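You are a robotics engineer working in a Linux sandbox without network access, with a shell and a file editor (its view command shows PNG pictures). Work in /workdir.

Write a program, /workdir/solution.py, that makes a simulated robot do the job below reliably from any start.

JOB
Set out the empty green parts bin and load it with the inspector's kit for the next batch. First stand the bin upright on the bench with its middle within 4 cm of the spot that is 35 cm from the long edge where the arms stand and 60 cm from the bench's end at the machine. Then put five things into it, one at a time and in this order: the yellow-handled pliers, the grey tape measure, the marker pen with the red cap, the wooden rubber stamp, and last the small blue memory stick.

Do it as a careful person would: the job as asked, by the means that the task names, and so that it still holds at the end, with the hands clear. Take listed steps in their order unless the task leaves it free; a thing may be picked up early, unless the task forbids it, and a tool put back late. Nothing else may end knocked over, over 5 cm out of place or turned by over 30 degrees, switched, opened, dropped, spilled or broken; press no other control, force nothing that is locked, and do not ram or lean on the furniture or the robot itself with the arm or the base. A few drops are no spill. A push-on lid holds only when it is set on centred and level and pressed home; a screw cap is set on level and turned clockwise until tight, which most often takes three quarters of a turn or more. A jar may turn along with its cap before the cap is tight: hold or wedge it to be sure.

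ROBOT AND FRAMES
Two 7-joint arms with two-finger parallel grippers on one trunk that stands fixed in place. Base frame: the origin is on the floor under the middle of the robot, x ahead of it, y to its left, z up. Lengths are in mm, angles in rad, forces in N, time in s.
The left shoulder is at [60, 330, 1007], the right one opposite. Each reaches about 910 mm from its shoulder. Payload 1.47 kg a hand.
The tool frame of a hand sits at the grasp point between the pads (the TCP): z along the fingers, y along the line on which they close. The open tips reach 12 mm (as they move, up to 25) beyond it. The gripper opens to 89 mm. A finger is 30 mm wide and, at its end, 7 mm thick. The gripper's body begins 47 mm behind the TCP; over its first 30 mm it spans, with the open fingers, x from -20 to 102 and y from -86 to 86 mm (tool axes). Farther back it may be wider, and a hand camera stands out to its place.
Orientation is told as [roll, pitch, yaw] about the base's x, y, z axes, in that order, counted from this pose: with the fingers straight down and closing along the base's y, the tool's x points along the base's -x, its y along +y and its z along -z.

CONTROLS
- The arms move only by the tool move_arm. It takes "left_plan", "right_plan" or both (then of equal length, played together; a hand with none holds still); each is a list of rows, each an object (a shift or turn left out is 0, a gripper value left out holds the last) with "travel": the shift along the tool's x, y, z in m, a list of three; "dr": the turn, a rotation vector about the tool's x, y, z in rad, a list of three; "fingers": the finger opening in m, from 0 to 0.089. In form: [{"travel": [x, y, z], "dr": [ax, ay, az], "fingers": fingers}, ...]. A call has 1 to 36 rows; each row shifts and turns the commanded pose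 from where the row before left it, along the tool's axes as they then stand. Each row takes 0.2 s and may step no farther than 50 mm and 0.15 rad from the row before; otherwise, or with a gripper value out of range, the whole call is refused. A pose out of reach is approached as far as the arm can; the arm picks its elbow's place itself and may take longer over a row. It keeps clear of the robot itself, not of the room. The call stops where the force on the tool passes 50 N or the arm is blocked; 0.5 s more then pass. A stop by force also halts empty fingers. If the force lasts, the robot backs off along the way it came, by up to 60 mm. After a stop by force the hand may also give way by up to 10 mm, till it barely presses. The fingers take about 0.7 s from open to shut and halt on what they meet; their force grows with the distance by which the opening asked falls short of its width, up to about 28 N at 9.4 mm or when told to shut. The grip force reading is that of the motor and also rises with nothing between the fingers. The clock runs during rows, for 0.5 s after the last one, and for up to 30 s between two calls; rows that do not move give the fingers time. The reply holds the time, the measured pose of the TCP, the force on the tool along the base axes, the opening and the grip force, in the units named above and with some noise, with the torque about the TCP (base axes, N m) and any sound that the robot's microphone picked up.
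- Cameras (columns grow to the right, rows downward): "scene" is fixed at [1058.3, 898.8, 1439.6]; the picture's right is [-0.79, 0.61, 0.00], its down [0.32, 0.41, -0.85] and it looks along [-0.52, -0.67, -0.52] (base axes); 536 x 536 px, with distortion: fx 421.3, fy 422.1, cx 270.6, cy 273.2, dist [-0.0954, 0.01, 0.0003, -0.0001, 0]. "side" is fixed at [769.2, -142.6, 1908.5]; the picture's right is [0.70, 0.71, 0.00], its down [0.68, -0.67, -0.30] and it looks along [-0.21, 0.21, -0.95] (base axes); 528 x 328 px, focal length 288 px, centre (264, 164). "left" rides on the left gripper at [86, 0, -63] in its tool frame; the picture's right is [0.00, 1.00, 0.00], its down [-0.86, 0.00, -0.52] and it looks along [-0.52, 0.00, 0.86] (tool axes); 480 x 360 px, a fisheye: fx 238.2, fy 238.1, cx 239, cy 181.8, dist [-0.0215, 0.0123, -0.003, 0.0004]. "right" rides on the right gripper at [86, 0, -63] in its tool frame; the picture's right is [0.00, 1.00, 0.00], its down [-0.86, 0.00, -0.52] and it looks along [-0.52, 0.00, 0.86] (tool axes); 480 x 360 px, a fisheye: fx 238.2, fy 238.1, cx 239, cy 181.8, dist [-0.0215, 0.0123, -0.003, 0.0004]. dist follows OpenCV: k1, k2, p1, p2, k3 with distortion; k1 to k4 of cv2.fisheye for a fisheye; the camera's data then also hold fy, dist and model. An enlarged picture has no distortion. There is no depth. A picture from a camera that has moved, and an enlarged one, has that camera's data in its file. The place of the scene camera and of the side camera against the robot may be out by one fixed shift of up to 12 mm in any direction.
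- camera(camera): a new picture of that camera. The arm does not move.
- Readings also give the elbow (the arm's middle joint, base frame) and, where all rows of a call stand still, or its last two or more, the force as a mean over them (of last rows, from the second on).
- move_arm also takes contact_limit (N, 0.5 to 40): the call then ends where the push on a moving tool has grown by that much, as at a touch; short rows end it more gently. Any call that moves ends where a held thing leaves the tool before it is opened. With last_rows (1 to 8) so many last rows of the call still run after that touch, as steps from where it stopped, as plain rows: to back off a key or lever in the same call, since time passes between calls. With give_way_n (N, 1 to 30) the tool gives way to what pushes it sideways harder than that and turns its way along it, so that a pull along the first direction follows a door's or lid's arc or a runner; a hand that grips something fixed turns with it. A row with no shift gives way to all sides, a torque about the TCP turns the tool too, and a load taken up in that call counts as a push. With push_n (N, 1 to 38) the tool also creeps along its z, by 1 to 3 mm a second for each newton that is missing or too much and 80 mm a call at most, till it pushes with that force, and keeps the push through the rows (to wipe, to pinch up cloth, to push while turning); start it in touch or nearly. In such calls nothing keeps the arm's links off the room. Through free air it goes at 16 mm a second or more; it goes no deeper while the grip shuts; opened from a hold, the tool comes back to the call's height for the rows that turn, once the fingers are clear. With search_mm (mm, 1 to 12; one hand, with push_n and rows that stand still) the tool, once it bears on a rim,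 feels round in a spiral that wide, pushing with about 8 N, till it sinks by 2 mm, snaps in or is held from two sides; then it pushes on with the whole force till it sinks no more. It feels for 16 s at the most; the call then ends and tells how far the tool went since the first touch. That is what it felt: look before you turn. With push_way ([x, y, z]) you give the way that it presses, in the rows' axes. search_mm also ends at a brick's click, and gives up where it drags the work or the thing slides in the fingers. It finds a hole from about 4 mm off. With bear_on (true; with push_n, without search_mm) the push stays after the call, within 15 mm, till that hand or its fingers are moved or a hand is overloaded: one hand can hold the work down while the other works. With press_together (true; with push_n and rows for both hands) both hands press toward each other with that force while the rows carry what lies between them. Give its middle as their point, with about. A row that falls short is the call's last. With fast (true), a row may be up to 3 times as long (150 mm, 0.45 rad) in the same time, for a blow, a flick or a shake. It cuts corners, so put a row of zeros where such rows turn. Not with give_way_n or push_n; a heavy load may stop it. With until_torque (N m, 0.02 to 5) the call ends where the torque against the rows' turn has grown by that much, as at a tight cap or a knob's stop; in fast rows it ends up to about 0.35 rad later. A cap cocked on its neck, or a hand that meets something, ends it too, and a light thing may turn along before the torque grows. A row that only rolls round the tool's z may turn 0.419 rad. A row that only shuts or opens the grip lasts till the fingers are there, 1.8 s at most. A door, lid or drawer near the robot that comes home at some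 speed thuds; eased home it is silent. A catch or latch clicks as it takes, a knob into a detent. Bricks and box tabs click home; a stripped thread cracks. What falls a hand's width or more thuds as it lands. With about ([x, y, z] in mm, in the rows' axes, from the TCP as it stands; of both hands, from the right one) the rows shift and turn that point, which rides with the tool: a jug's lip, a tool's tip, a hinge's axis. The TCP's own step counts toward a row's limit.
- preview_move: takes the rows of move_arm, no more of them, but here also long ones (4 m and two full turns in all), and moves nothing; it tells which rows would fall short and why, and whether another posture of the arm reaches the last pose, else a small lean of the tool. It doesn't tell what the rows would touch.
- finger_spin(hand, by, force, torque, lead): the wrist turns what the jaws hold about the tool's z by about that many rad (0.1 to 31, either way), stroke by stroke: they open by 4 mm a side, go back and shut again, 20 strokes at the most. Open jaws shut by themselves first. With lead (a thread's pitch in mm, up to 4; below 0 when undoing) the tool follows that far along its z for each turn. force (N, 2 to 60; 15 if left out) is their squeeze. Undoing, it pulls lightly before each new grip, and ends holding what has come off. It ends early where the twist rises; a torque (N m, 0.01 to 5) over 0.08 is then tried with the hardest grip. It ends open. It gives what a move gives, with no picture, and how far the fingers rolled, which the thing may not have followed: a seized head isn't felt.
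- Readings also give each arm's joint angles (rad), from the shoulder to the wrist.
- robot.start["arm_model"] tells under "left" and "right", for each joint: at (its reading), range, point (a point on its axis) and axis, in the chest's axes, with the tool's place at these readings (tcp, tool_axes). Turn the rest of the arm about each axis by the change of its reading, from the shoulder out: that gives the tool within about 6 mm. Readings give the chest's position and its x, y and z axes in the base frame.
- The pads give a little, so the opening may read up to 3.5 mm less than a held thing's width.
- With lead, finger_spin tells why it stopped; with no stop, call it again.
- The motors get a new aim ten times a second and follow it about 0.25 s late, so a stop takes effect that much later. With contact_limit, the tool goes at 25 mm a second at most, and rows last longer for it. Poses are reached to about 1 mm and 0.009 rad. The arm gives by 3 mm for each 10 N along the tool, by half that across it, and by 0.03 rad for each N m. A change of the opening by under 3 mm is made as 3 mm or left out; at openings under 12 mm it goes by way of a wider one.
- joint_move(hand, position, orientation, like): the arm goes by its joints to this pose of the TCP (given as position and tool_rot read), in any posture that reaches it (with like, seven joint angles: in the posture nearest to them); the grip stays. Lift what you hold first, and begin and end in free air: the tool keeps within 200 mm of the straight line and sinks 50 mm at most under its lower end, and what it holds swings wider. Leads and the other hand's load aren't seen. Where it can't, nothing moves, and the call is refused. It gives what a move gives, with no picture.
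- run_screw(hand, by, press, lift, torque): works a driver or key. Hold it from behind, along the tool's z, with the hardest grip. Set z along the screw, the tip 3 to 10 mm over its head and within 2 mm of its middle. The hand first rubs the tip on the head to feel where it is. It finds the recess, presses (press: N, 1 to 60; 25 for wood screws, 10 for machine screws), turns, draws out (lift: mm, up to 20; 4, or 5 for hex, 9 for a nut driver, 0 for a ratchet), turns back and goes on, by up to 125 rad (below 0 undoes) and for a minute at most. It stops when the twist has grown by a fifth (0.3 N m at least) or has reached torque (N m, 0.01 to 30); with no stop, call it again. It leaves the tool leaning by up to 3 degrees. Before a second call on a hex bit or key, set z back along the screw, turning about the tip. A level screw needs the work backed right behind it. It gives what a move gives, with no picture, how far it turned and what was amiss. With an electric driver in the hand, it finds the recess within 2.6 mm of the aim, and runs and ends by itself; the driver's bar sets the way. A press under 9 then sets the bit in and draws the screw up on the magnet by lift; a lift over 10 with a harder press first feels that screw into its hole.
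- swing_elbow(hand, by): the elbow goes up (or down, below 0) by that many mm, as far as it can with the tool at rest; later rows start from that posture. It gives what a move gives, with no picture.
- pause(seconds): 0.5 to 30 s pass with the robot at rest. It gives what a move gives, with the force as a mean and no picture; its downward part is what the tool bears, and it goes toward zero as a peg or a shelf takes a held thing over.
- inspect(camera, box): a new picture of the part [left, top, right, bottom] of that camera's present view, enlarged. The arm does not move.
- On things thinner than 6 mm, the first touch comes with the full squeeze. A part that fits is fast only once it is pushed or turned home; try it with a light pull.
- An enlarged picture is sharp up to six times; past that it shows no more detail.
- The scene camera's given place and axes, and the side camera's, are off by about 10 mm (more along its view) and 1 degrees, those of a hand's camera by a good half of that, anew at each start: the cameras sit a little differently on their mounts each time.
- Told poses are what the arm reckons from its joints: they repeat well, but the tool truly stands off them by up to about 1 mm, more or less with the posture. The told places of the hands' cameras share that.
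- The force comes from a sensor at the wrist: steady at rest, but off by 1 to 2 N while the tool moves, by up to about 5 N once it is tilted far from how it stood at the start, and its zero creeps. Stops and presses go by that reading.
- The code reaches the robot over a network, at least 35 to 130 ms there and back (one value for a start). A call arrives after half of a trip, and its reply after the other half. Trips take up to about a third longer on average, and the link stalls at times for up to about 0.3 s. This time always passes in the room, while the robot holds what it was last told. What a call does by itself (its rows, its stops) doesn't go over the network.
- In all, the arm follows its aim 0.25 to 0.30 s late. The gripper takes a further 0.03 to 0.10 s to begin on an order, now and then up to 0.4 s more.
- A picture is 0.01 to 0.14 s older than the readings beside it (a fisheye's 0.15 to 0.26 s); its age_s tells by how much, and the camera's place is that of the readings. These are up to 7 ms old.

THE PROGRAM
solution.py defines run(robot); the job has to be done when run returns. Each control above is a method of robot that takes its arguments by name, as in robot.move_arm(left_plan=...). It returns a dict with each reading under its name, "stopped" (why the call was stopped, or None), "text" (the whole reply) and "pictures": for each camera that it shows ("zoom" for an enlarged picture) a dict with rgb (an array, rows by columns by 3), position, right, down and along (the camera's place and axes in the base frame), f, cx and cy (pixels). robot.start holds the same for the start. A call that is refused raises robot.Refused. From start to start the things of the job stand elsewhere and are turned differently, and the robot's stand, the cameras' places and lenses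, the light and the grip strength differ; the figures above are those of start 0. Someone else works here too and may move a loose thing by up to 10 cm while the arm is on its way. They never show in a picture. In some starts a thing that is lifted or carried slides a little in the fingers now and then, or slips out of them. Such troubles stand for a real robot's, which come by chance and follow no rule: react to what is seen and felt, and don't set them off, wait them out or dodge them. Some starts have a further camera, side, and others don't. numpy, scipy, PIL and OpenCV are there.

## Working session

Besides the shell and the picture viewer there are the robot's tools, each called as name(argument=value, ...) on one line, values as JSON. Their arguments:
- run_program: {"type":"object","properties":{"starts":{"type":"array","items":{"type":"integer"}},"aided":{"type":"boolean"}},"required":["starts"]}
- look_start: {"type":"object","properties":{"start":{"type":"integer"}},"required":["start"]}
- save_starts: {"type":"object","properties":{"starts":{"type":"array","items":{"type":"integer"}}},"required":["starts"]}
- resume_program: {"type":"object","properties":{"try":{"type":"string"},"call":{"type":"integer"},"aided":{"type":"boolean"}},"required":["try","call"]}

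Start 0 reads:
clock: 0.0
left_position: [450.2, 667.9, 1035.8]
left_tool_rot: [0.0, 0.0, 0.0]
left_ft_force: [0.0, 0.0, 0.0]
left_torque: [0.0, 0.0, 0.0]
left_gripper_width: 89.0
left_grip_force: 0.0
left_joint angles: [-0.515, 0.129, -0.215, 1.691, 0.028, 1.325, 2.407]
left_elbow: [132.1, 382.9, 1291.0]
right_position: [363.9, -143.6, 1155.1]
right_tool_rot: [0.0, 0.0, 0.0]
right_ft_force: [0.0, 0.0, 0.0]
right_torque: [0.0, 0.0, 0.0]
right_gripper_width: 89.0
right_grip_force: 0.0
right_joint angles: [1.005, -0.393, -0.337, 1.859, -0.126, 1.655, -2.459]
right_elbow: [38.9, -395.1, 1297.0]
chest position: [-0.1, -0.2, 1006.9]
chest axes: [[1.0, -0.0004, 0.0], [0.0004, 1.0, 0.0], [0.0, 0.0, 1.0]]
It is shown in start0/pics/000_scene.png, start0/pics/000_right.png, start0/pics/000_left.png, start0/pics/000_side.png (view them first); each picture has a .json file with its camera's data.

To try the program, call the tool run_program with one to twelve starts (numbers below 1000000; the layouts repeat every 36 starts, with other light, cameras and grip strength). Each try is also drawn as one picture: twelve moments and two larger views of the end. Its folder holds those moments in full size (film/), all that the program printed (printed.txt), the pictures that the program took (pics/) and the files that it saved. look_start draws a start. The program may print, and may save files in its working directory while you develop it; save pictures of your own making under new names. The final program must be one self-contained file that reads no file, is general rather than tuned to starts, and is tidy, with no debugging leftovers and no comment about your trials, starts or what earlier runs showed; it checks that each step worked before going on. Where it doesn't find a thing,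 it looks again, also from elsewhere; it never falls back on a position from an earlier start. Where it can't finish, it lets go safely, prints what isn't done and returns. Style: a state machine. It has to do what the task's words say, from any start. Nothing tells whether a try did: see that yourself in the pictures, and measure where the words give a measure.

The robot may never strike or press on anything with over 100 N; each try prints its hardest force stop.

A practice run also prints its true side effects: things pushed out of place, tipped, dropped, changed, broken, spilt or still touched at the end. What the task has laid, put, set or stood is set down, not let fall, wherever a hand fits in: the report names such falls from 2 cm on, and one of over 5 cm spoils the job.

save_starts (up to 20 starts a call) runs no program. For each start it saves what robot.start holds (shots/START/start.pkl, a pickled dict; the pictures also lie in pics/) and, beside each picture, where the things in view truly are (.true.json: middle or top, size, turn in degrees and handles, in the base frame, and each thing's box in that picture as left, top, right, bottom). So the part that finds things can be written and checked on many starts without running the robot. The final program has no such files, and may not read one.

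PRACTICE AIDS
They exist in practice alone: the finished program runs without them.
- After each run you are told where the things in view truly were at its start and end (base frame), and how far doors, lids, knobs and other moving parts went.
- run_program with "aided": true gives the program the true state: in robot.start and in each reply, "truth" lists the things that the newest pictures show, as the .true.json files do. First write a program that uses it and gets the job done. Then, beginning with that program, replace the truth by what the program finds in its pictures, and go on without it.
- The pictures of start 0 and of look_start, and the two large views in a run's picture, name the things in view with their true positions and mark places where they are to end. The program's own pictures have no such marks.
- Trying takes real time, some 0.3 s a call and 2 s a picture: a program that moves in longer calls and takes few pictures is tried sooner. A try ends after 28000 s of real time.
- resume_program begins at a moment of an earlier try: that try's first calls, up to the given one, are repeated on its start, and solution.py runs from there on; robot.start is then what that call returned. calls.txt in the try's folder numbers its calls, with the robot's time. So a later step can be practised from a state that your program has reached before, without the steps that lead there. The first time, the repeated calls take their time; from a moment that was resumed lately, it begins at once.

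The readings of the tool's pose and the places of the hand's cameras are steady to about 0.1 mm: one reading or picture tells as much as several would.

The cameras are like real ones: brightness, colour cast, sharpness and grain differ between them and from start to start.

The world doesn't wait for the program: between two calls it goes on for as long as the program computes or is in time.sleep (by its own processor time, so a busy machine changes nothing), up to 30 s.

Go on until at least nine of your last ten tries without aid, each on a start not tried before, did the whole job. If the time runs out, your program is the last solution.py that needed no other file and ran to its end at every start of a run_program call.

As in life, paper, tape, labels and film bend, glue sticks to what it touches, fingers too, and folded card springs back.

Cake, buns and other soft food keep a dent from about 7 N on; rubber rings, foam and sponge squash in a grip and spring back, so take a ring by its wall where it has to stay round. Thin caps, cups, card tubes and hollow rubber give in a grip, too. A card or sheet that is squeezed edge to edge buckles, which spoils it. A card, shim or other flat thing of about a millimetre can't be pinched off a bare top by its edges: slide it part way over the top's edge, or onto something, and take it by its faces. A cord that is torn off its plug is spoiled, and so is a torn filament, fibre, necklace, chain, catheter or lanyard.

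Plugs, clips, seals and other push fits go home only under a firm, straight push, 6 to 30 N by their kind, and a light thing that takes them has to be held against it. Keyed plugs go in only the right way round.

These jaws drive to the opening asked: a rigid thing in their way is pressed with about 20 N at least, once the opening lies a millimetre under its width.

```bash
cd /workdir; ls -laR . | head -50; cat start0/pics/*.json; nproc; free -g; python3 -c "import cv2, scipy, numpy, sys; print(cv2.__version__, scipy.__version__, numpy.__version__, sys.version)"; pip list 2>/dev/null
```

```text
.:
total 16
drwxr-xr-x  4 agent agent 4096 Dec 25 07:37 .
drwxr-xr-x 22 root  root  4096 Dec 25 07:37 ..
drwxr-xr-x  2 agent agent 4096 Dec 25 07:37 pics
drwxr-xr-x  3 agent agent 4096 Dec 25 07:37 start0

./pics:
total 8
drwxr-xr-x 2 agent agent 4096 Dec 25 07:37 .
drwxr-xr-x 4 agent agent 4096 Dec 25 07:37 ..

./start0:
total 12
drwxr-xr-x 3 agent agent 4096 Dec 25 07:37 .
drwxr-xr-x 4 agent agent 4096 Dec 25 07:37 ..
drwxr-xr-x 2 agent agent 4096 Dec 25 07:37 pics

./start0/pics:
total 1200
drwxr-xr-x 2 agent agent   4096 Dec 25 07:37 .
drwxr-xr-x 3 agent agent   4096 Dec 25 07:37 ..
-rw-r--r-- 1 agent agent    271 Jan  1  1970 000_left.json
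-rw-r--r-- 1 agent agent 228606 Jan  1  1970 000_left.png
-rw-r--r-- 1 agent agent    272 Jan  1  1970 000_right.json
-rw-r--r-- 1 agent agent 252258 Jan  1  1970 000_right.png
-rw-r--r-- 1 agent agent    273 Jan  1  1970 000_scene.json
-rw-r--r-- 1 agent agent 401185 Jan  1  1970 000_scene.png
-rw-r--r-- 1 agent agent    196 Jan  1  1970 000_side.json
-rw-r--r-- 1 agent agent 318827 Jan  1  1970 000_side.png
{"position": [364.5, 667.3, 1099.3], "right": [0.0023, 1.0, -0.0005], "down": [0.8568, -0.0017, 0.5156], "along": [0.5156, -0.0017, -0.8568], "f": 238.2, "cx": 239.0, "cy": 181.8, "fy": 238.1, "dist": [-0.0215, 0.0123, -0.003, 0.0004], "model": "fisheye", "age_s": 0.169}{"position": [277.5, -143.4, 1218.1], "right": [0.0026, 1.0, -0.0002], "down": [0.8567, -0.0021, 0.5158], "along": [0.5158, -0.0015, -0.8567], "f": 238.2, "cx": 239.0, "cy": 181.8, "fy": 238.1, "dist": [-0.0215, 0.0123, -0.003, 0.0004], "model": "fisheye", "age_s": 0.223}{"position": [1058.3, 898.8, 1439.6], "right": [-0.7898, 0.6134, 0.0], "down": [0.3207, 0.4129, -0.8525], "along": [-0.5229, -0.6733, -0.5228], "f": 421.3, "cx": 270.6, "cy": 273.2, "fy": 422.1, "dist": [-0.0954, 0.01, 0.0003, -0.0001, 0], "model": "radial", "age_s": 0.12}{"position": [769.2, -142.6, 1908.5], "right": [0.7006, 0.7135, 0.0], "down": [0.6811, -0.6688, -0.2979], "along": [-0.2125, 0.2087, -0.9546], "f": 288.3, "cx": 264.0, "cy": 164.0, "age_s": 0.072}2
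               total        used        free      shared  buff/cache   available
Mem:               3           0           3           0           0           3
Swap:              0           0           0
4.12.0 1.16.1 2.3.5 3.13.15 (main, Aug  5 2026, 12:25:43) [GCC 15.3.0]
```

View /workdir/start0/pics/000_scene.png

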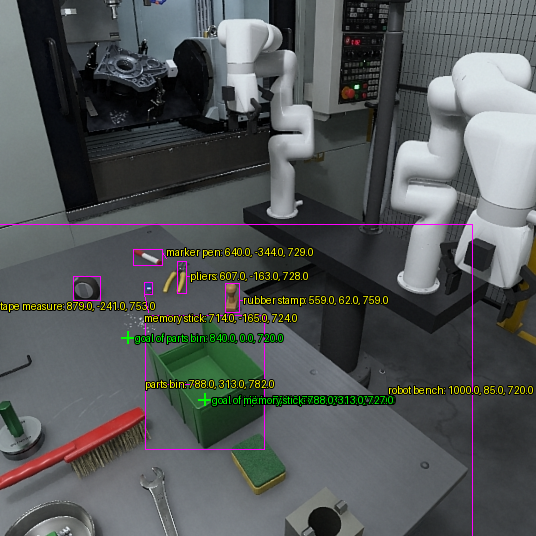

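View /workdir/start0/pics/000_right.png

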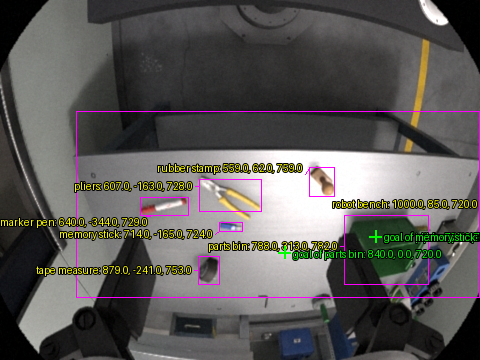

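View /workdir/start0/pics/000_left.png

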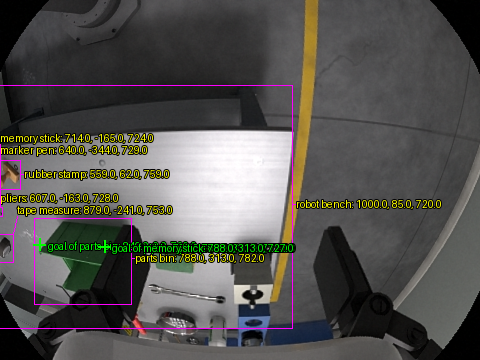

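View /workdir/start0/pics/000_side.png

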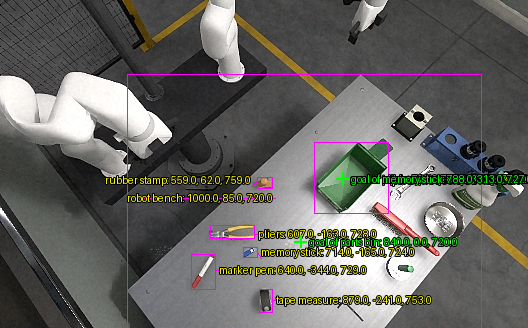

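save_starts(starts=[0,1,2,3,4,5,6,7,8,9,10,11,12,13,14,15,16,17,18,19])

```text
shots/0: start.pkl, pics/000_scene.true.json, pics/000_right.true.json, pics/000_left.true.json, pics/000_side.true.json
shots/1: start.pkl, pics/000_scene.true.json, pics/000_right.true.json, pics/000_left.true.json, pics/000_side.true.json
shots/2: start.pkl, pics/000_scene.true.json, pics/000_right.true.json, pics/000_left.true.json, pics/000_side.true.json
shots/3: start.pkl, pics/000_scene.true.json, pics/000_right.true.json, pics/000_left.true.json, pics/000_side.true.json
shots/4: start.pkl, pics/000_scene.true.json, pics/000_right.true.json, pics/000_left.true.json, pics/000_side.true.json
shots/5: start.pkl, pics/000_scene.true.json, pics/000_right.true.json, pics/000_left.true.json, pics/000_side.true.json
shots/6: start.pkl, pics/000_scene.true.json, pics/000_right.true.json, pics/000_left.true.json, pics/000_side.true.json
shots/7: start.pkl, pics/000_scene.true.json, pics/000_right.true.json, pics/000_left.true.json, pics/000_side.true.json
shots/8: start.pkl, pics/000_scene.true.json, pics/000_right.true.json, pics/000_left.true.json, pics/000_side.true.json
shots/9: start.pkl, pics/000_scene.true.json, pics/000_right.true.json, pics/000_left.true.json, pics/000_side.true.json
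shots/10: start.pkl, pics/000_scene.true.json, pics/000_right.true.json, pics/000_left.true.json, pics/000_side.true.json
shots/11: start.pkl, pics/000_scene.true.json, pics/000_right.true.json, pics/000_left.true.json, pics/000_side.true.json
shots/12: start.pkl, pics/000_scene.true.json, pics/000_right.true.json, pics/000_left.true.json, pics/000_side.true.json
shots/13: start.pkl, pics/000_scene.true.json, pics/000_right.true.json, pics/000_left.true.json, pics/000_side.true.json
shots/14: start.pkl, pics/000_scene.true.json, pics/000_right.true.json, pics/000_left.true.json, pics/000_side.true.json
shots/15: start.pkl, pics/000_scene.true.json, pics/000_right.true.json, pics/000_left.true.json, pics/000_side.true.json
shots/16: start.pkl, pics/000_scene.true.json, pics/000_right.true.json, pics/000_left.true.json, pics/000_side.true.json
shots/17: start.pkl, pics/000_scene.true.json, pics/000_right.true.json, pics/000_left.true.json, pics/000_side.true.json
shots/18: start.pkl, pics/000_scene.true.json, pics/000_right.true.json, pics/000_left.true.json, pics/000_side.true.json
shots/19: start.pkl, pics/000_scene.true.json, pics/000_right.true.json, pics/000_left.true.json, pics/000_side.true.json
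```

save_starts(starts=[20,21,22,23,24,25,26,27,28,29,30,31,32,33,34,35])

```text
shots/20: start.pkl, pics/000_scene.true.json, pics/000_right.true.json, pics/000_left.true.json, pics/000_side.true.json
shots/21: start.pkl, pics/000_scene.true.json, pics/000_right.true.json, pics/000_left.true.json, pics/000_side.true.json
shots/22: start.pkl, pics/000_scene.true.json, pics/000_right.true.json, pics/000_left.true.json, pics/000_side.true.json
shots/23: start.pkl, pics/000_scene.true.json, pics/000_right.true.json, pics/000_left.true.json, pics/000_side.true.json
shots/24: start.pkl, pics/000_scene.true.json, pics/000_right.true.json, pics/000_left.true.json, pics/000_side.true.json
shots/25: start.pkl, pics/000_scene.true.json, pics/000_right.true.json, pics/000_left.true.json, pics/000_side.true.json
shots/26: start.pkl, pics/000_scene.true.json, pics/000_right.true.json, pics/000_left.true.json, pics/000_side.true.json
shots/27: start.pkl, pics/000_scene.true.json, pics/000_right.true.json, pics/000_left.true.json, pics/000_side.true.json
shots/28: start.pkl, pics/000_scene.true.json, pics/000_right.true.json, pics/000_left.true.json, pics/000_side.true.json
shots/29: start.pkl, pics/000_scene.true.json, pics/000_right.true.json, pics/000_left.true.json, pics/000_side.true.json
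shots/30: start.pkl, pics/000_scene.true.json, pics/000_right.true.json, pics/000_left.true.json, pics/000_side.true.json
shots/31: start.pkl, pics/000_scene.true.json, pics/000_right.true.json, pics/000_left.true.json, pics/000_side.true.json
shots/32: start.pkl, pics/000_scene.true.json, pics/000_right.true.json, pics/000_left.true.json, pics/000_side.true.json
shots/33: start.pkl, pics/000_scene.true.json, pics/000_right.true.json, pics/000_left.true.json, pics/000_side.true.json
shots/34: start.pkl, pics/000_scene.true.json, pics/000_right.true.json, pics/000_left.true.json, pics/000_side.true.json
shots/35: start.pkl, pics/000_scene.true.json, pics/000_right.true.json, pics/000_left.true.json, pics/000_side.true.json
```

```bash
cd /workdir; ls -R shots/0; for f in shots/0/pics/*.true.json; do echo $f; cat $f; echo; done; python3 -c "
import pickle
d=pickle.load(open('shots/0/start.pkl','rb'))
for k,v in d.items():
    if k=='pictures':
        for c,p in v.items(): print(c,{a:(b if a!='rgb' else b.shape) for a,b in p.items()})
    else: print(k,':',v)
"
```

```text
shots/0:
pics
start.pkl

shots/0/pics:
000_left.json
000_left.png
000_left.true.json
000_right.json
000_right.png
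000_right.true.json
000_scene.json
000_scene.png
000_scene.true.json
000_side.json
000_side.png
000_side.true.json
shots/0/pics/000_left.true.json
{"time_s": 0.0, "things": [{"name": "parts bin", "centre": [788.0, 313.0, 782.0], "size": [150.0, 235.0, 125.0], "yaw": 0.0, "tilt": 0, "foot_top_z": [720.0, 845.0], "handles": [[787.0, 198.0, 785.0]], "box": [34, 218, 131, 304]}, {"name": "robot bench", "top": [1000.0, 85.0, 720.0], "size": [480.0, 1340.0], "yaw": 180.0, "box": [-24, 85, 292, 328]}, {"name": "pliers", "centre": [607.0, -163.0, 728.0], "size": [173.0, 40.0, 16.0], "yaw": -129.0, "tilt": 1, "foot_top_z": [718.0, 737.0], "handles": [[639.0, -137.0, 727.0]], "box": [-28, 176, 0, 200]}, {"name": "tape measure", "centre": [879.0, -241.0, 753.0], "size": [72.0, 32.0, 67.0], "yaw": -36.0, "tilt": 1, "foot_top_z": [720.0, 787.0], "box": [-6, 234, 13, 262]}, {"name": "marker pen", "centre": [640.0, -344.0, 729.0], "size": [135.0, 20.0, 18.0], "yaw": -75.0, "tilt": 0, "foot_top_z": [720.0, 738.0], "box": [-28, 187, -25, 194]}, {"name": "rubber stamp", "centre": [559.0, 62.0, 759.0], "size": [62.0, 32.0, 78.0], "yaw": 48.0, "tilt": 0, "foot_top_z": [720.0, 798.0], "handles": [[559.0, 62.0, 781.0]], "box": [-7, 160, 20, 189]}, {"name": "memory stick", "centre": [714.0, -165.0, 724.0], "size": [58.0, 18.0, 9.0], "yaw": 75.0, "tilt": 0, "foot_top_z": [720.0, 729.0], "box": [-8, 207, 2, 216]}]}
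shots/0/pics/000_right.true.json
{"time_s": 0.0, "things": [{"name": "parts bin", "centre": [788.0, 313.0, 782.0], "size": [150.0, 235.0, 125.0], "yaw": 0.0, "tilt": 0, "foot_top_z": [720.0, 845.0], "handles": [[787.0, 198.0, 785.0]], "box": [344, 215, 428, 284]}, {"name": "robot bench", "top": [1000.0, 85.0, 720.0], "size": [480.0, 1340.0], "yaw": 180.0, "box": [76, 111, 479, 297]}, {"name": "pliers", "centre": [607.0, -163.0, 728.0], "size": [173.0, 40.0, 16.0], "yaw": -129.0, "tilt": 1, "foot_top_z": [718.0, 737.0], "handles": [[639.0, -137.0, 727.0]], "box": [199, 179, 261, 211]}, {"name": "tape measure", "centre": [879.0, -241.0, 753.0], "size": [72.0, 32.0, 67.0], "yaw": -36.0, "tilt": 1, "foot_top_z": [720.0, 787.0], "box": [198, 256, 219, 284]}, {"name": "marker pen", "centre": [640.0, -344.0, 729.0], "size": [135.0, 20.0, 18.0], "yaw": -75.0, "tilt": 0, "foot_top_z": [720.0, 738.0], "box": [140, 197, 188, 215]}, {"name": "rubber stamp", "centre": [559.0, 62.0, 759.0], "size": [62.0, 32.0, 78.0], "yaw": 48.0, "tilt": 0, "foot_top_z": [720.0, 798.0], "handles": [[559.0, 62.0, 781.0]], "box": [309, 167, 334, 196]}, {"name": "memory stick", "centre": [714.0, -165.0, 724.0], "size": [58.0, 18.0, 9.0], "yaw": 75.0, "tilt": 0, "foot_top_z": [720.0, 729.0], "box": [219, 222, 242, 231]}]}
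shots/0/pics/000_scene.true.json
{"time_s": 0.0, "things": [{"name": "parts bin", "centre": [788.0, 313.0, 782.0], "size": [150.0, 235.0, 125.0], "yaw": 0.0, "tilt": 0, "foot_top_z": [720.0, 845.0], "handles": [[787.0, 198.0, 785.0]], "box": [145, 315, 264, 449]}, {"name": "robot bench", "top": [1000.0, 85.0, 720.0], "size": [480.0, 1340.0], "yaw": 180.0, "box": [-15, 224, 472, 554]}, {"name": "pliers", "centre": [607.0, -163.0, 728.0], "size": [173.0, 40.0, 16.0], "yaw": -129.0, "tilt": 1, "foot_top_z": [718.0, 737.0], "handles": [[639.0, -137.0, 727.0]], "box": [177, 261, 186, 293]}, {"name": "tape measure", "centre": [879.0, -241.0, 753.0], "size": [72.0, 32.0, 67.0], "yaw": -36.0, "tilt": 1, "foot_top_z": [720.0, 787.0], "box": [73, 276, 100, 300]}, {"name": "marker pen", "centre": [640.0, -344.0, 729.0], "size": [135.0, 20.0, 18.0], "yaw": -75.0, "tilt": 0, "foot_top_z": [720.0, 738.0], "box": [133, 249, 162, 265]}, {"name": "rubber stamp", "centre": [559.0, 62.0, 759.0], "size": [62.0, 32.0, 78.0], "yaw": 48.0, "tilt": 0, "foot_top_z": [720.0, 798.0], "handles": [[559.0, 62.0, 781.0]], "box": [225, 283, 239, 312]}, {"name": "memory stick", "centre": [714.0, -165.0, 724.0], "size": [58.0, 18.0, 9.0], "yaw": 75.0, "tilt": 0, "foot_top_z": [720.0, 729.0], "box": [144, 282, 152, 294]}]}
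shots/0/pics/000_side.true.json
{"time_s": 0.0, "things": [{"name": "parts bin", "centre": [788.0, 313.0, 782.0], "size": [150.0, 235.0, 125.0], "yaw": 0.0, "tilt": 0, "foot_top_z": [720.0, 845.0], "handles": [[787.0, 198.0, 785.0]], "box": [314, 142, 388, 213]}, {"name": "robot bench", "top": [1000.0, 85.0, 720.0], "size": [480.0, 1340.0], "yaw": 180.0, "box": [127, 74, 481, 328]}, {"name": "pliers", "centre": [607.0, -163.0, 728.0], "size": [173.0, 40.0, 16.0], "yaw": -129.0, "tilt": 1, "foot_top_z": [718.0, 737.0], "handles": [[639.0, -137.0, 727.0]], "box": [210, 225, 254, 238]}, {"name": "tape measure", "centre": [879.0, -241.0, 753.0], "size": [72.0, 32.0, 67.0], "yaw": -36.0, "tilt": 1, "foot_top_z": [720.0, 787.0], "box": [259, 289, 272, 312]}, {"name": "marker pen", "centre": [640.0, -344.0, 729.0], "size": [135.0, 20.0, 18.0], "yaw": -75.0, "tilt": 0, "foot_top_z": [720.0, 738.0], "box": [191, 254, 215, 289]}, {"name": "rubber stamp", "centre": [559.0, 62.0, 759.0], "size": [62.0, 32.0, 78.0], "yaw": 48.0, "tilt": 0, "foot_top_z": [720.0, 798.0], "handles": [[559.0, 62.0, 781.0]], "box": [257, 177, 272, 188]}, {"name": "memory stick", "centre": [714.0, -165.0, 724.0], "size": [58.0, 18.0, 9.0], "yaw": 75.0, "tilt": 0, "foot_top_z": [720.0, 729.0], "box": [243, 247, 257, 257]}]}
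stopped : None
text : clock: 0.0
left_position: [450.2, 667.9, 1035.8]
left_tool_rot: [0.0, 0.0, 0.0]
left_ft_force: [0.0, 0.0, 0.0]
left_torque: [0.0, 0.0, 0.0]
left_gripper_width: 89.0
left_grip_force: 0.0
left_joint angles: [-0.515, 0.129, -0.215, 1.691, 0.028, 1.325, 2.407]
left_elbow: [132.1, 382.9, 1291.0]
right_position: [363.9, -143.6, 1155.1]
right_tool_rot: [0.0, 0.0, 0.0]
right_ft_force: [0.0, 0.0, 0.0]
right_torque: [0.0, 0.0, 0.0]
right_gripper_width: 89.0
right_grip_force: 0.0
right_joint angles: [1.005, -0.393, -0.337, 1.859, -0.126, 1.655, -2.459]
right_elbow: [38.9, -395.1, 1297.0]
chest position: [-0.1, -0.2, 1006.9]
chest axes: [[1.0, -0.0004, 0.0], [0.0004, 1.0, 0.0], [0.0, 0.0, 1.0]]
clock : 0.0
left_position : [450.2, 667.9, 1035.8]
left_tool_rot : [0.0, 0.0, 0.0]
left_ft_force : [0.0, 0.0, 0.0]
left_torque : [0.0, 0.0, 0.0]
left_gripper_width : 89.0
left_grip_force : 0.0
left_joint angles : [-0.515, 0.129, -0.215, 1.691, 0.028, 1.325, 2.407]
left_elbow : [132.1, 382.9, 1291.0]
right_position : [363.9, -143.6, 1155.1]
right_tool_rot : [0.0, 0.0, 0.0]
right_ft_force : [0.0, 0.0, 0.0]
right_torque : [0.0, 0.0, 0.0]
right_gripper_width : 89.0
right_grip_force : 0.0
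right_joint angles : [1.005, -0.393, -0.337, 1.859, -0.126, 1.655, -2.459]
right_elbow : [38.9, -395.1, 1297.0]
chest position : [-0.1, -0.2, 1006.9]
chest axes : [[1.0, -0.0004, 0.0], [0.0004, 1.0, 0.0], [0.0, 0.0, 1.0]]
scene {'position': array([1058.3,  898.8, 1439.6]), 'right': array([-0.7898,  0.6134,  0.    ]), 'down': array([ 0.3207,  0.4129, -0.8525]), 'along': array([-0.5229, -0.6733, -0.5228]), 'f': 421.3, 'cx': 270.6, 'cy': 273.2, 'fy': 422.1, 'dist': array([-0.0954,  0.01  ,  0.0003, -0.0001,  0.    ]), 'model': 'radial', 'age_s': 0.12, 'rgb': (536, 536, 3)}
right {'position': array([ 277.5, -143.4, 1218.1]), 'right': array([ 2.6e-03,  1.0e+00, -2.0e-04]), 'down': array([ 0.8567, -0.0021,  0.5158]), 'along': array([ 0.5158, -0.0015, -0.8567]), 'f': 238.2, 'cx': 239.0, 'cy': 181.8, 'fy': 238.1, 'dist': array([-0.0215,  0.0123, -0.003 ,  0.0004]), 'model': 'fisheye', 'age_s': 0.223, 'rgb': (360, 480, 3)}
left {'position': array([ 364.5,  667.3, 1099.3]), 'right': array([ 2.3e-03,  1.0e+00, -5.0e-04]), 'down': array([ 0.8568, -0.0017,  0.5156]), 'along': array([ 0.5156, -0.0017, -0.8568]), 'f': 238.2, 'cx': 239.0, 'cy': 181.8, 'fy': 238.1, 'dist': array([-0.0215,  0.0123, -0.003 ,  0.0004]), 'model': 'fisheye', 'age_s': 0.169, 'rgb': (360, 480, 3)}
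side {'position': array([ 769.2, -142.6, 1908.5]), 'right': array([0.7006, 0.7135, 0.    ]), 'down': array([ 0.6811, -0.6688, -0.2979]), 'along': array([-0.2125,  0.2087, -0.9546]), 'f': 288.3, 'cx': 264.0, 'cy': 164.0, 'age_s': 0.072, 'rgb': (328, 528, 3)}
arm_model : {'left': {'at': [-0.51452, 0.12933, -0.21502, 1.69053, 0.0281, 1.32505, 2.40716], 'range': [[-3.05433, 3.05433], [-2.02458, 2.05949], [-3.05433, 3.05433], [-0.05236, 3.15905], [-3.05433, 3.05433], [-1.65806, 3.10669], [-3.05433, 3.05433]], 'point': [[60.0, 330.0, 0.0], [60.0, 330.0, 0.0], [92.9, 348.6, 290.6], [131.7, 383.4, 283.9], [393.6, 617.1, 275.6], [393.6, 617.1, 275.6], [450.0, 668.0, 178.6]], 'axis': [[0.0, 0.0, -1.0], [-0.492, 0.8706, 0.0], [-0.1123, -0.0635, -0.9916], [-0.665, 0.7464, 0.0275], [-0.7197, -0.6502, 0.2436], [-0.6703, 0.7421, 0.0002], [0.0003, 0.0, 1.0]], 'slides': [False, False, False, False, False, False, False], 'tcp': [450.0, 668.0, 28.8], 'tool_axes': [[-1.0, -0.0003, 0.0003], [-0.0003, 1.0, 0.0], [-0.0003, 0.0, -1.0]]}, 'right': {'at': [1.00566, -0.39183, -0.33615, 1.85825, -0.12654, 1.65475, -2.45899], 'range': [[-3.05433, 3.05433], [-2.02458, 2.05949], [-3.05433, 3.05433], [-0.05236, 3.15905], [-3.05433, 3.05433], [-1.65806, 3.10669], [-3.05433, 3.05433]], 'point': [[60.0, -330.0, 0.0], [60.0, -330.0, 0.0], [0.1, -424.5, 270.8], [39.2, -395.1, 289.7], [305.2, -191.5, 395.0], [305.2, -191.5, 395.0], [364.2, -143.5, 298.0]], 'axis': [[0.0, 0.0, 1.0], [-0.8445, 0.5355, 0.0], [-0.2045, -0.3226, 0.9242], [-0.634, 0.763, 0.126], [0.7732, 0.6286, 0.0838], [-0.6308, 0.7759, 0.0003], [-0.0002, 0.0002, -1.0]], 'slides': [False, False, False, False, False, False, False], 'tcp': [364.2, -143.5, 148.2], 'tool_axes': [[-1.0, 0.0, 0.0002], [0.0, 1.0, 0.0002], [-0.0002, 0.0002, -1.0]]}}
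```

```bash
cd /workdir; cat > /tmp/summ.py <<'E'
import json,pickle,glob,sys
for s in range(36):
    d=pickle.load(open(f'shots/{s}/start.pkl','rb'))
    th={}
    for f in glob.glob(f'shots/{s}/pics/*.true.json'):
        for t in json.load(open(f))['things']: th[t['name']]=t
    print(s, list(d['pictures']), 'L',d['left_position'],d['left_tool_rot'],'R',d['right_position'],d['right_tool_rot'],'chest',d['chest position'],d['chest axes'][0])
    for n in sorted(th):
        t=th[n]
        print('    ',n,t.get('centre',t.get('top')),t['size'],t['yaw'],t.get('tilt'),t.get('handles',''))
E
python3 /tmp/summ.py | head -130
```

```text
0 ['scene', 'right', 'left', 'side'] L [450.2, 667.9, 1035.8] [0.0, 0.0, 0.0] R [363.9, -143.6, 1155.1] [0.0, 0.0, 0.0] chest [-0.1, -0.2, 1006.9] [1.0, -0.0004, 0.0]
     marker pen [640.0, -344.0, 729.0] [135.0, 20.0, 18.0] -75.0 0 
     memory stick [714.0, -165.0, 724.0] [58.0, 18.0, 9.0] 75.0 0 
     parts bin [788.0, 313.0, 782.0] [150.0, 235.0, 125.0] 0.0 0 [[787.0, 198.0, 785.0]]
     pliers [607.0, -163.0, 728.0] [173.0, 40.0, 16.0] -129.0 1 [[639.0, -137.0, 727.0]]
     robot bench [1000.0, 85.0, 720.0] [480.0, 1340.0] 180.0 None 
     rubber stamp [559.0, 62.0, 759.0] [62.0, 32.0, 78.0] 48.0 0 [[559.0, 62.0, 781.0]]
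     tape measure [879.0, -241.0, 753.0] [72.0, 32.0, 67.0] -36.0 1 
1 ['scene', 'right', 'left', 'side'] L [368.4, 131.3, 1121.3] [0.0, 0.0, -0.002] R [381.8, -261.1, 1082.0] [0.0, -0.002, 0.0] chest [-0.0, -0.1, 1007.1] [1.0, -0.0004, 0.0]
     marker pen [736.0, -307.0, 729.0] [135.0, 20.0, 18.0] -99.0 0 
     memory stick [774.0, -204.0, 724.0] [58.0, 18.0, 9.0] -12.0 0 
     parts bin [820.0, 72.0, 782.0] [150.0, 235.0, 125.0] -3.0 0 [[814.0, -43.0, 785.0]]
     pliers [593.0, -132.0, 728.0] [173.0, 40.0, 16.0] 126.0 1 [[610.0, -169.0, 727.0]]
     robot bench [1050.0, 35.0, 720.0] [480.0, 1340.0] 180.0 None 
     rubber stamp [591.0, 17.0, 759.0] [62.0, 32.0, 78.0] -26.0 0 [[591.0, 17.0, 781.0]]
     tape measure [899.0, -256.0, 753.0] [72.0, 32.0, 67.0] 67.0 1 
2 ['scene', 'right', 'left', 'side'] L [396.5, 238.4, 1142.7] [0.002, 0.002, 0.0] R [367.6, -136.1, 1140.6] [0.0, 0.0, -0.002] chest [0.0, -0.0, 1006.9] [1.0, -0.0004, 0.0]
     marker pen [679.0, -244.0, 729.0] [135.0, 20.0, 18.0] -34.0 0 
     memory stick [700.0, -100.0, 724.0] [58.0, 18.0, 9.0] 180.0 0 
     parts bin [788.0, 332.0, 782.0] [150.0, 235.0, 125.0] 178.0 0 [[793.0, 446.0, 785.0]]
     pliers [661.0, 41.0, 728.0] [173.0, 40.0, 16.0] 71.0 1 [[640.0, 5.0, 727.0]]
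     robot bench [1000.0, 135.0, 720.0] [480.0, 1340.0] 180.0 None 
     rubber stamp [552.0, 194.0, 759.0] [62.0, 32.0, 78.0] -152.0 0 [[552.0, 194.0, 781.0]]
     tape measure [786.0, -144.0, 753.0] [72.0, 32.0, 67.0] 79.0 1 
3 ['scene', 'right', 'left', 'side'] L [385.1, 564.2, 1158.4] [0.0, 0.0, 0.0] R [403.2, -227.3, 1104.1] [0.002, 0.001, -0.002] chest [0.0, 0.1, 1006.9] [1.0, -0.0004, 0.0]
     marker pen [685.0, -379.0, 729.0] [135.0, 20.0, 18.0] -47.0 0 
     memory stick [710.0, -230.0, 724.0] [58.0, 18.0, 9.0] -176.0 0 
     parts bin [806.0, 182.0, 782.0] [150.0, 235.0, 125.0] -75.0 0 [[696.0, 151.0, 785.0]]
     pliers [635.0, -141.0, 728.0] [173.0, 40.0, 16.0] -3.0 1 [[596.0, -131.0, 727.0]]
     robot bench [1050.0, 35.0, 720.0] [480.0, 1340.0] 180.0 None 
     rubber stamp [637.0, -12.0, 759.0] [62.0, 32.0, 78.0] -157.0 0 [[637.0, -12.0, 781.0]]
     tape measure [857.0, -311.0, 753.0] [72.0, 32.0, 67.0] -131.0 1 
4 ['scene', 'right', 'left', 'side'] L [384.8, 73.5, 1151.0] [0.002, 0.0, 0.0] R [391.1, -247.8, 1074.1] [0.0, 0.0, -0.002] chest [-0.1, 0.0, 1007.1] [1.0, -0.0004, 0.0]
     marker pen [654.0, -376.0, 729.0] [135.0, 20.0, 18.0] 27.0 0 
     memory stick [691.0, -221.0, 724.0] [58.0, 18.0, 9.0] -133.0 0 
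     parts bin [764.0, 53.0, 782.0] [150.0, 235.0, 125.0] -8.0 0 [[749.0, -61.0, 785.0]]
     pliers [560.0, -149.0, 728.0] [173.0, 40.0, 16.0] 152.0 1 [[592.0, -175.0, 727.0]]
     robot bench [1000.0, 35.0, 720.0] [480.0, 1340.0] 180.0 None 
     rubber stamp [571.0, 39.0, 759.0] [62.0, 32.0, 78.0] 163.0 0 [[571.0, 39.0, 781.0]]
     tape measure [803.0, -318.0, 753.0] [72.0, 32.0, 67.0] 6.0 1 
5 ['scene', 'right', 'left', 'side'] L [469.0, 645.0, 1136.2] [0.0, 0.0, -0.002] R [351.3, -172.5, 1125.9] [-0.002, 0.002, 0.005] chest [-0.1, 0.1, 1006.9] [1.0, 0.0, 0.0]
     marker pen [596.0, -295.0, 729.0] [135.0, 20.0, 18.0] 8.0 0 
     memory stick [640.0, -225.0, 724.0] [58.0, 18.0, 9.0] -95.0 0 
     parts bin [750.0, 235.0, 782.0] [150.0, 235.0, 125.0] -90.0 0 [[635.0, 235.0, 785.0]]
     pliers [534.0, -174.0, 728.0] [173.0, 40.0, 16.0] -104.0 1 [[552.0, -137.0, 727.0]]
     robot bench [1000.0, 35.0, 720.0] [480.0, 1340.0] -180.0 None 
     rubber stamp [569.0, -12.0, 759.0] [62.0, 32.0, 78.0] -160.0 0 [[569.0, -12.0, 781.0]]
     tape measure [834.0, -244.0, 753.0] [72.0, 32.0, 67.0] 65.0 1 
6 ['scene', 'right', 'left', 'side'] L [355.1, 600.6, 1162.3] [0.002, 0.0, -0.001] R [360.9, -152.7, 1085.4] [0.0, 0.0, -0.002] chest [0.0, 0.1, 1007.1] [1.0, -0.0004, 0.0]
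     marker pen [591.0, -298.0, 729.0] [135.0, 20.0, 18.0] 7.0 0 
     memory stick [674.0, -200.0, 724.0] [58.0, 18.0, 9.0] -81.0 0 
     parts bin [750.0, 285.0, 782.0] [150.0, 235.0, 125.0] -90.0 0 [[636.0, 285.0, 785.0]]
     pliers [660.0, 25.0, 728.0] [173.0, 40.0, 16.0] -113.0 1 [[682.0, 59.0, 727.0]]
     robot bench [1000.0, 85.0, 720.0] [480.0, 1340.0] 180.0 None 
     rubber stamp [531.0, 59.0, 759.0] [62.0, 32.0, 78.0] -73.0 0 [[531.0, 59.0, 781.0]]
     tape measure [838.0, -218.0, 753.0] [72.0, 32.0, 67.0] -137.0 1 
7 ['scene', 'right', 'left', 'side'] L [377.6, 574.3, 1080.1] [0.0, 0.0, 0.0] R [416.0, -202.0, 1086.1] [-0.002, -0.002, 0.002] chest [0.1, 0.1, 1007.0] [1.0, -0.0004, 0.0]
     marker pen [640.0, -338.0, 729.0] [135.0, 20.0, 18.0] 145.0 0 
     memory stick [785.0, -187.0, 724.0] [58.0, 18.0, 9.0] 37.0 0 
     parts bin [770.0, 169.0, 782.0] [150.0, 235.0, 125.0] -69.0 0 [[663.0, 128.0, 785.0]]
     pliers [562.0, -131.0, 728.0] [173.0, 40.0, 16.0] -65.0 1 [[552.0, -91.0, 727.0]]
     robot bench [1000.0, 85.0, 720.0] [480.0, 1340.0] 180.0 None 
     rubber stamp [544.0, 61.0, 759.0] [62.0, 32.0, 78.0] 107.0 0 [[544.0, 61.0, 781.0]]
     tape measure [808.0, -285.0, 753.0] [72.0, 32.0, 67.0] 118.0 1 
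8 ['scene', 'right', 'left', 'side'] L [355.7, 600.5, 1139.9] [0.002, -0.001, 0.0] R [349.5, -177.4, 1145.1] [0.001, 0.001, -0.002] chest [0.0, -0.1, 1007.0] [1.0, 0.0, 0.0]
     marker pen [648.0, -292.0, 729.0] [135.0, 20.0, 18.0] 91.0 0 
     memory stick [762.0, -119.0, 724.0] [58.0, 18.0, 9.0] 122.0 0 
     parts bin [751.0, 264.0, 782.0] [150.0, 235.0, 125.0] 179.0 0 [[753.0, 378.0, 785.0]]
     pliers [535.0, -60.0, 728.0] [173.0, 40.0, 16.0] -96.0 1 [[547.0, -21.0, 727.0]]
     robot bench [1000.0, 135.0, 720.0] [480.0, 1340.0] -180.0 None 
     rubber stamp [625.0, 74.0, 759.0] [62.0, 32.0, 78.0] 118.0 0 [[625.0, 74.0, 781.0]]
     tape measure [823.0, -231.0, 753.0] [72.0, 32.0, 67.0] 106.0 1 
9 ['scene', 'right', 'left', 'side'] L [449.7, 668.4, 1035.9] [0.0, 0.0, 0.0] R [366.8, -136.2, 1161.4] [0.0, 0.0, 0.0] chest [-0.1, -0.1, 1007.1] [1.0, -0.0004, 0.0]
     marker pen [629.0, -306.0, 729.0] [135.0, 20.0, 18.0] 155.0 0 
     memory stick [692.0, -190.0, 724.0] [58.0, 18.0, 9.0] -128.0 0 
     parts bin [766.0, 262.0, 782.0] [150.0, 235.0, 125.0] 101.0 0 [[878.0, 284.0, 785.0]]
     pliers [535.0, -80.0, 728.0] [173.0, 40.0, 16.0] -122.0 1 [[563.0, -50.0, 727.0]]
     robot bench [1000.0, 85.0, 720.0] [480.0, 1340.0] 180.0 None 
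     rubber stamp [545.0, 112.0, 759.0] [62.0, 32.0, 78.0] -26.0 0 [[545.0, 112.0, 781.0]]
     tape measure [769.0, -269.0, 753.0] [72.0, 32.0, 67.0] 3.0 1 
10 ['scene', 'right', 'left', 'side'] L [447.5, 671.0, 1036.0] [0.0, 0.0, 0.0] R [367.5, -134.5, 1157.9] [0.002, 0.001, -0.002] chest [0.1, -0.2, 1007.0] [1.0, -0.0004, 0.0]
     marker pen [667.0, -344.0, 729.0] [135.0, 20.0, 18.0] -54.0 0 
     memory stick [740.0, -165.0, 724.0] [58.0, 18.0, 9.0] -66.0 0 
     parts bin [780.0, 291.0, 782.0] [150.0, 235.0, 125.0] -94.0 0 [[666.0, 298.0, 785.0]]
     pliers [571.0, -101.0, 728.0] [173.0, 40.0, 16.0] -57.0 1 [[556.0, -63.0, 727.0]]
     robot bench [1000.0, 85.0, 720.0] [480.0, 1340.0] 180.0 None 
     rubber stamp [582.0, 93.0, 759.0] [62.0, 32.0, 78.0] -133.0 0 [[582.0, 93.0, 781.0]]
     tape measure [841.0, -237.0, 753.0] [72.0, 32.0, 67.0] 18.0 1 
11 ['scene', 'right', 'left', 'side'] L [474.9, 635.6, 1153.0] [0.0, 0.004, 0.0] R [392.8, -244.9, 1067.7] [0.0, 0.0, -0.002] chest [-0.1, 0.1, 1007.2] [1.0, -0.0004, 0.0]
     marker pen [600.0, -325.0, 729.0] [135.0, 20.0, 18.0] 61.0 0 
     memory stick [708.0, -220.0, 724.0] [58.0, 18.0, 9.0] -83.0 0 
     parts bin [764.0, 121.0, 782.0] [150.0, 235.0, 125.0] -46.0 0 [[682.0, 41.0, 785.0]]
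     pliers [563.0, -140.0, 728.0] [173.0, 40.0, 16.0] 97.0 1 [[561.0, -181.0, 727.0]]
     robot bench [1000.0, 85.0, 720.0] [480.0, 1340.0] 180.0 None 
     rubber stamp [544.0, 65.0, 759.0] [62.0, 32.0, 78.0] -45.0 0 [[544.0, 65.0, 781.0]]
     tape measure [823.0, -262.0, 753.0] [72.0, 32.0, 67.0] 157.0 1 
12 ['scene', 'right', 'left', 'side'] L [463.9, 651.0, 1096.5] [-0.002, 0.0, 0.0] R [350.6, -174.6, 1155.7] [-0.002, 0.002, 0.0] chest [0.1, -0.0, 1006.9] [1.0, 0.0, 0.0]
     marker pen [630.0, -305.0, 729.0] [135.0, 20.0, 18.0] 122.0 0 
     memory stick [743.0, -210.0, 724.0] [58.0, 18.0, 9.0] -173.0 0 
     parts bin [750.0, 235.0, 782.0] [150.0, 235.0, 125.0] -90.0 0 [[635.0, 235.0, 785.0]]
     pliers [632.0, -131.0, 728.0] [173.0, 40.0, 16.0] 93.0 1 [[626.0, -171.0, 727.0]]
     robot bench [1000.0, 35.0, 720.0] [480.0, 1340.0] -180.0 None 
     rubber stamp [561.0, 23.0, 759.0] [62.0, 32.0, 78.0] 133.0 0 [[561.0, 23.0, 781.0]]
     tape measure [809.0, -237.0, 753.0] [72.0, 32.0, 67.0] 78.0 1 
13 ['scene', 'right', 'left', 'side'] L [385.7, 563.0, 1089.2] [0.0, 0.0, 0.0] R [351.9, -171.8, 1155.5] [0.0, 0.0, -0.001] chest [0.1, -0.1, 1007.0] [1.0, 0.0, 0.0]
     marker pen [625.0, -403.0, 729.0] [135.0, 20.0, 18.0] -64.0 0 
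     memory stick [688.0, -227.0, 724.0] [58.0, 18.0, 9.0] -149.0 0 
     parts bin [783.0, 205.0, 782.0] [150.0, 235.0, 125.0] 160.0 0 [[821.0, 313.0, 785.0]]
     pliers [599.0, -149.0, 728.0] [173.0, 40.0, 16.0] 76.0 1 [[581.0, -186.0, 727.0]]
     robot bench [1000.0, 35.0, 720.0] [480.0, 1340.0] -180.0 None 
     rubber stamp [561.0, 54.0, 759.0] [62.0, 32.0, 78.0] 78.0 0 [[561.0, 54.0, 781.0]]
     tape measure [761.0, -351.0, 753.0] [72.0, 32.0, 67.0] -126.0 1 
14 ['scene', 'right', 'left', 'side'] L [332.0, 624.0, 1080.8] [0.0, 0.0, 0.0] R [376.0, -109.3, 1156.2] [0.0, 0.0, 0.0] chest [0.1, 0.1, 1006.9] [1.0, -0.0004, 0.0]
     marker pen [653.0, -199.0, 729.0] [135.0, 20.0, 18.0] 144.0 0 
     memory stick [776.0, -103.0, 724.0] [58.0, 18.0, 9.0] -27.0 0 
     parts bin [796.0, 373.0, 782.0] [150.0, 235.0, 125.0] 1.0 0 [[798.0, 258.0, 785.0]]
     pliers [577.0, -29.0, 728.0] [173.0, 40.0, 16.0] 36.0 1 [[540.0, -47.0, 727.0]]
     robot bench [1000.0, 135.0, 720.0] [480.0, 1340.0] 180.0 None 
     rubber stamp [633.0, 149.0, 759.0] [62.0, 32.0, 78.0] -177.0 0 [[633.0, 149.0, 781.0]]
     tape measure [908.0, -160.0, 753.0] [72.0, 32.0, 67.0] 50.0 1 
15 ['scene', 'right', 'left', 'side'] L [353.6, 601.2, 1117.6] [0.0, 0.0, 0.0] R [356.9, -162.2, 1138.9] [0.0, 0.0, 0.0] chest [-0.1, -0.1, 1007.2] [1.0, 0.0, 0.0]
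     marker pen [676.0, -300.0, 729.0] [135.0, 20.0, 18.0] 150.0 0 
     memory stick [707.0, -162.0, 724.0] [58.0, 18.0, 9.0] 24.0 0 
     parts bin [764.0, 275.0, 782.0] [150.0, 235.0, 125.0] 3.0 0 [[770.0, 161.0, 785.0]]
     pliers [680.0, 21.0, 728.0] [173.0, 40.0, 16.0] -91.0 1 [[688.0, 61.0, 727.0]]
     robot bench [1000.0, 85.0, 720.0] [480.0, 1340.0] -180.0 None 
     rubber stamp [539.0, 62.0, 759.0] [62.0, 32.0, 78.0] 85.0 0 [[539.0, 62.0, 781.0]]
     tape measure [854.0, -209.0, 753.0] [72.0, 32.0, 67.0] -69.0 1 
16 ['scene', 'right', 'left', 'side'] L [457.3, 659.9, 1105.9] [0.0, 0.0, 0.0] R [357.4, -160.1, 1153.3] [0.0, 0.0, 0.0] chest [-0.0, 0.1, 1007.0] [1.0, 0.0, 0.0]
     marker pen [679.0, -388.0, 729.0] [135.0, 20.0, 18.0] 83.0 0 Traceback (most recent call last):
  File "/tmp/summ.py", line 10, in <module>
    print('    ',n,t.get('centre',t.get('top')),t['size'],t['yaw'],t.get('tilt'),t.get('handles',''))
    ~~~~~^^^^^^^^^^^^^^^^^^^^^^^^^^^^^^^^^^^^^^^^^^^^^^^^^^^^^^^^^^^^^^^^^^^^^^^^^^^^^^^^^^^^^^^^^^^^
BrokenPipeError: [Errno 32] Broken pipe
```

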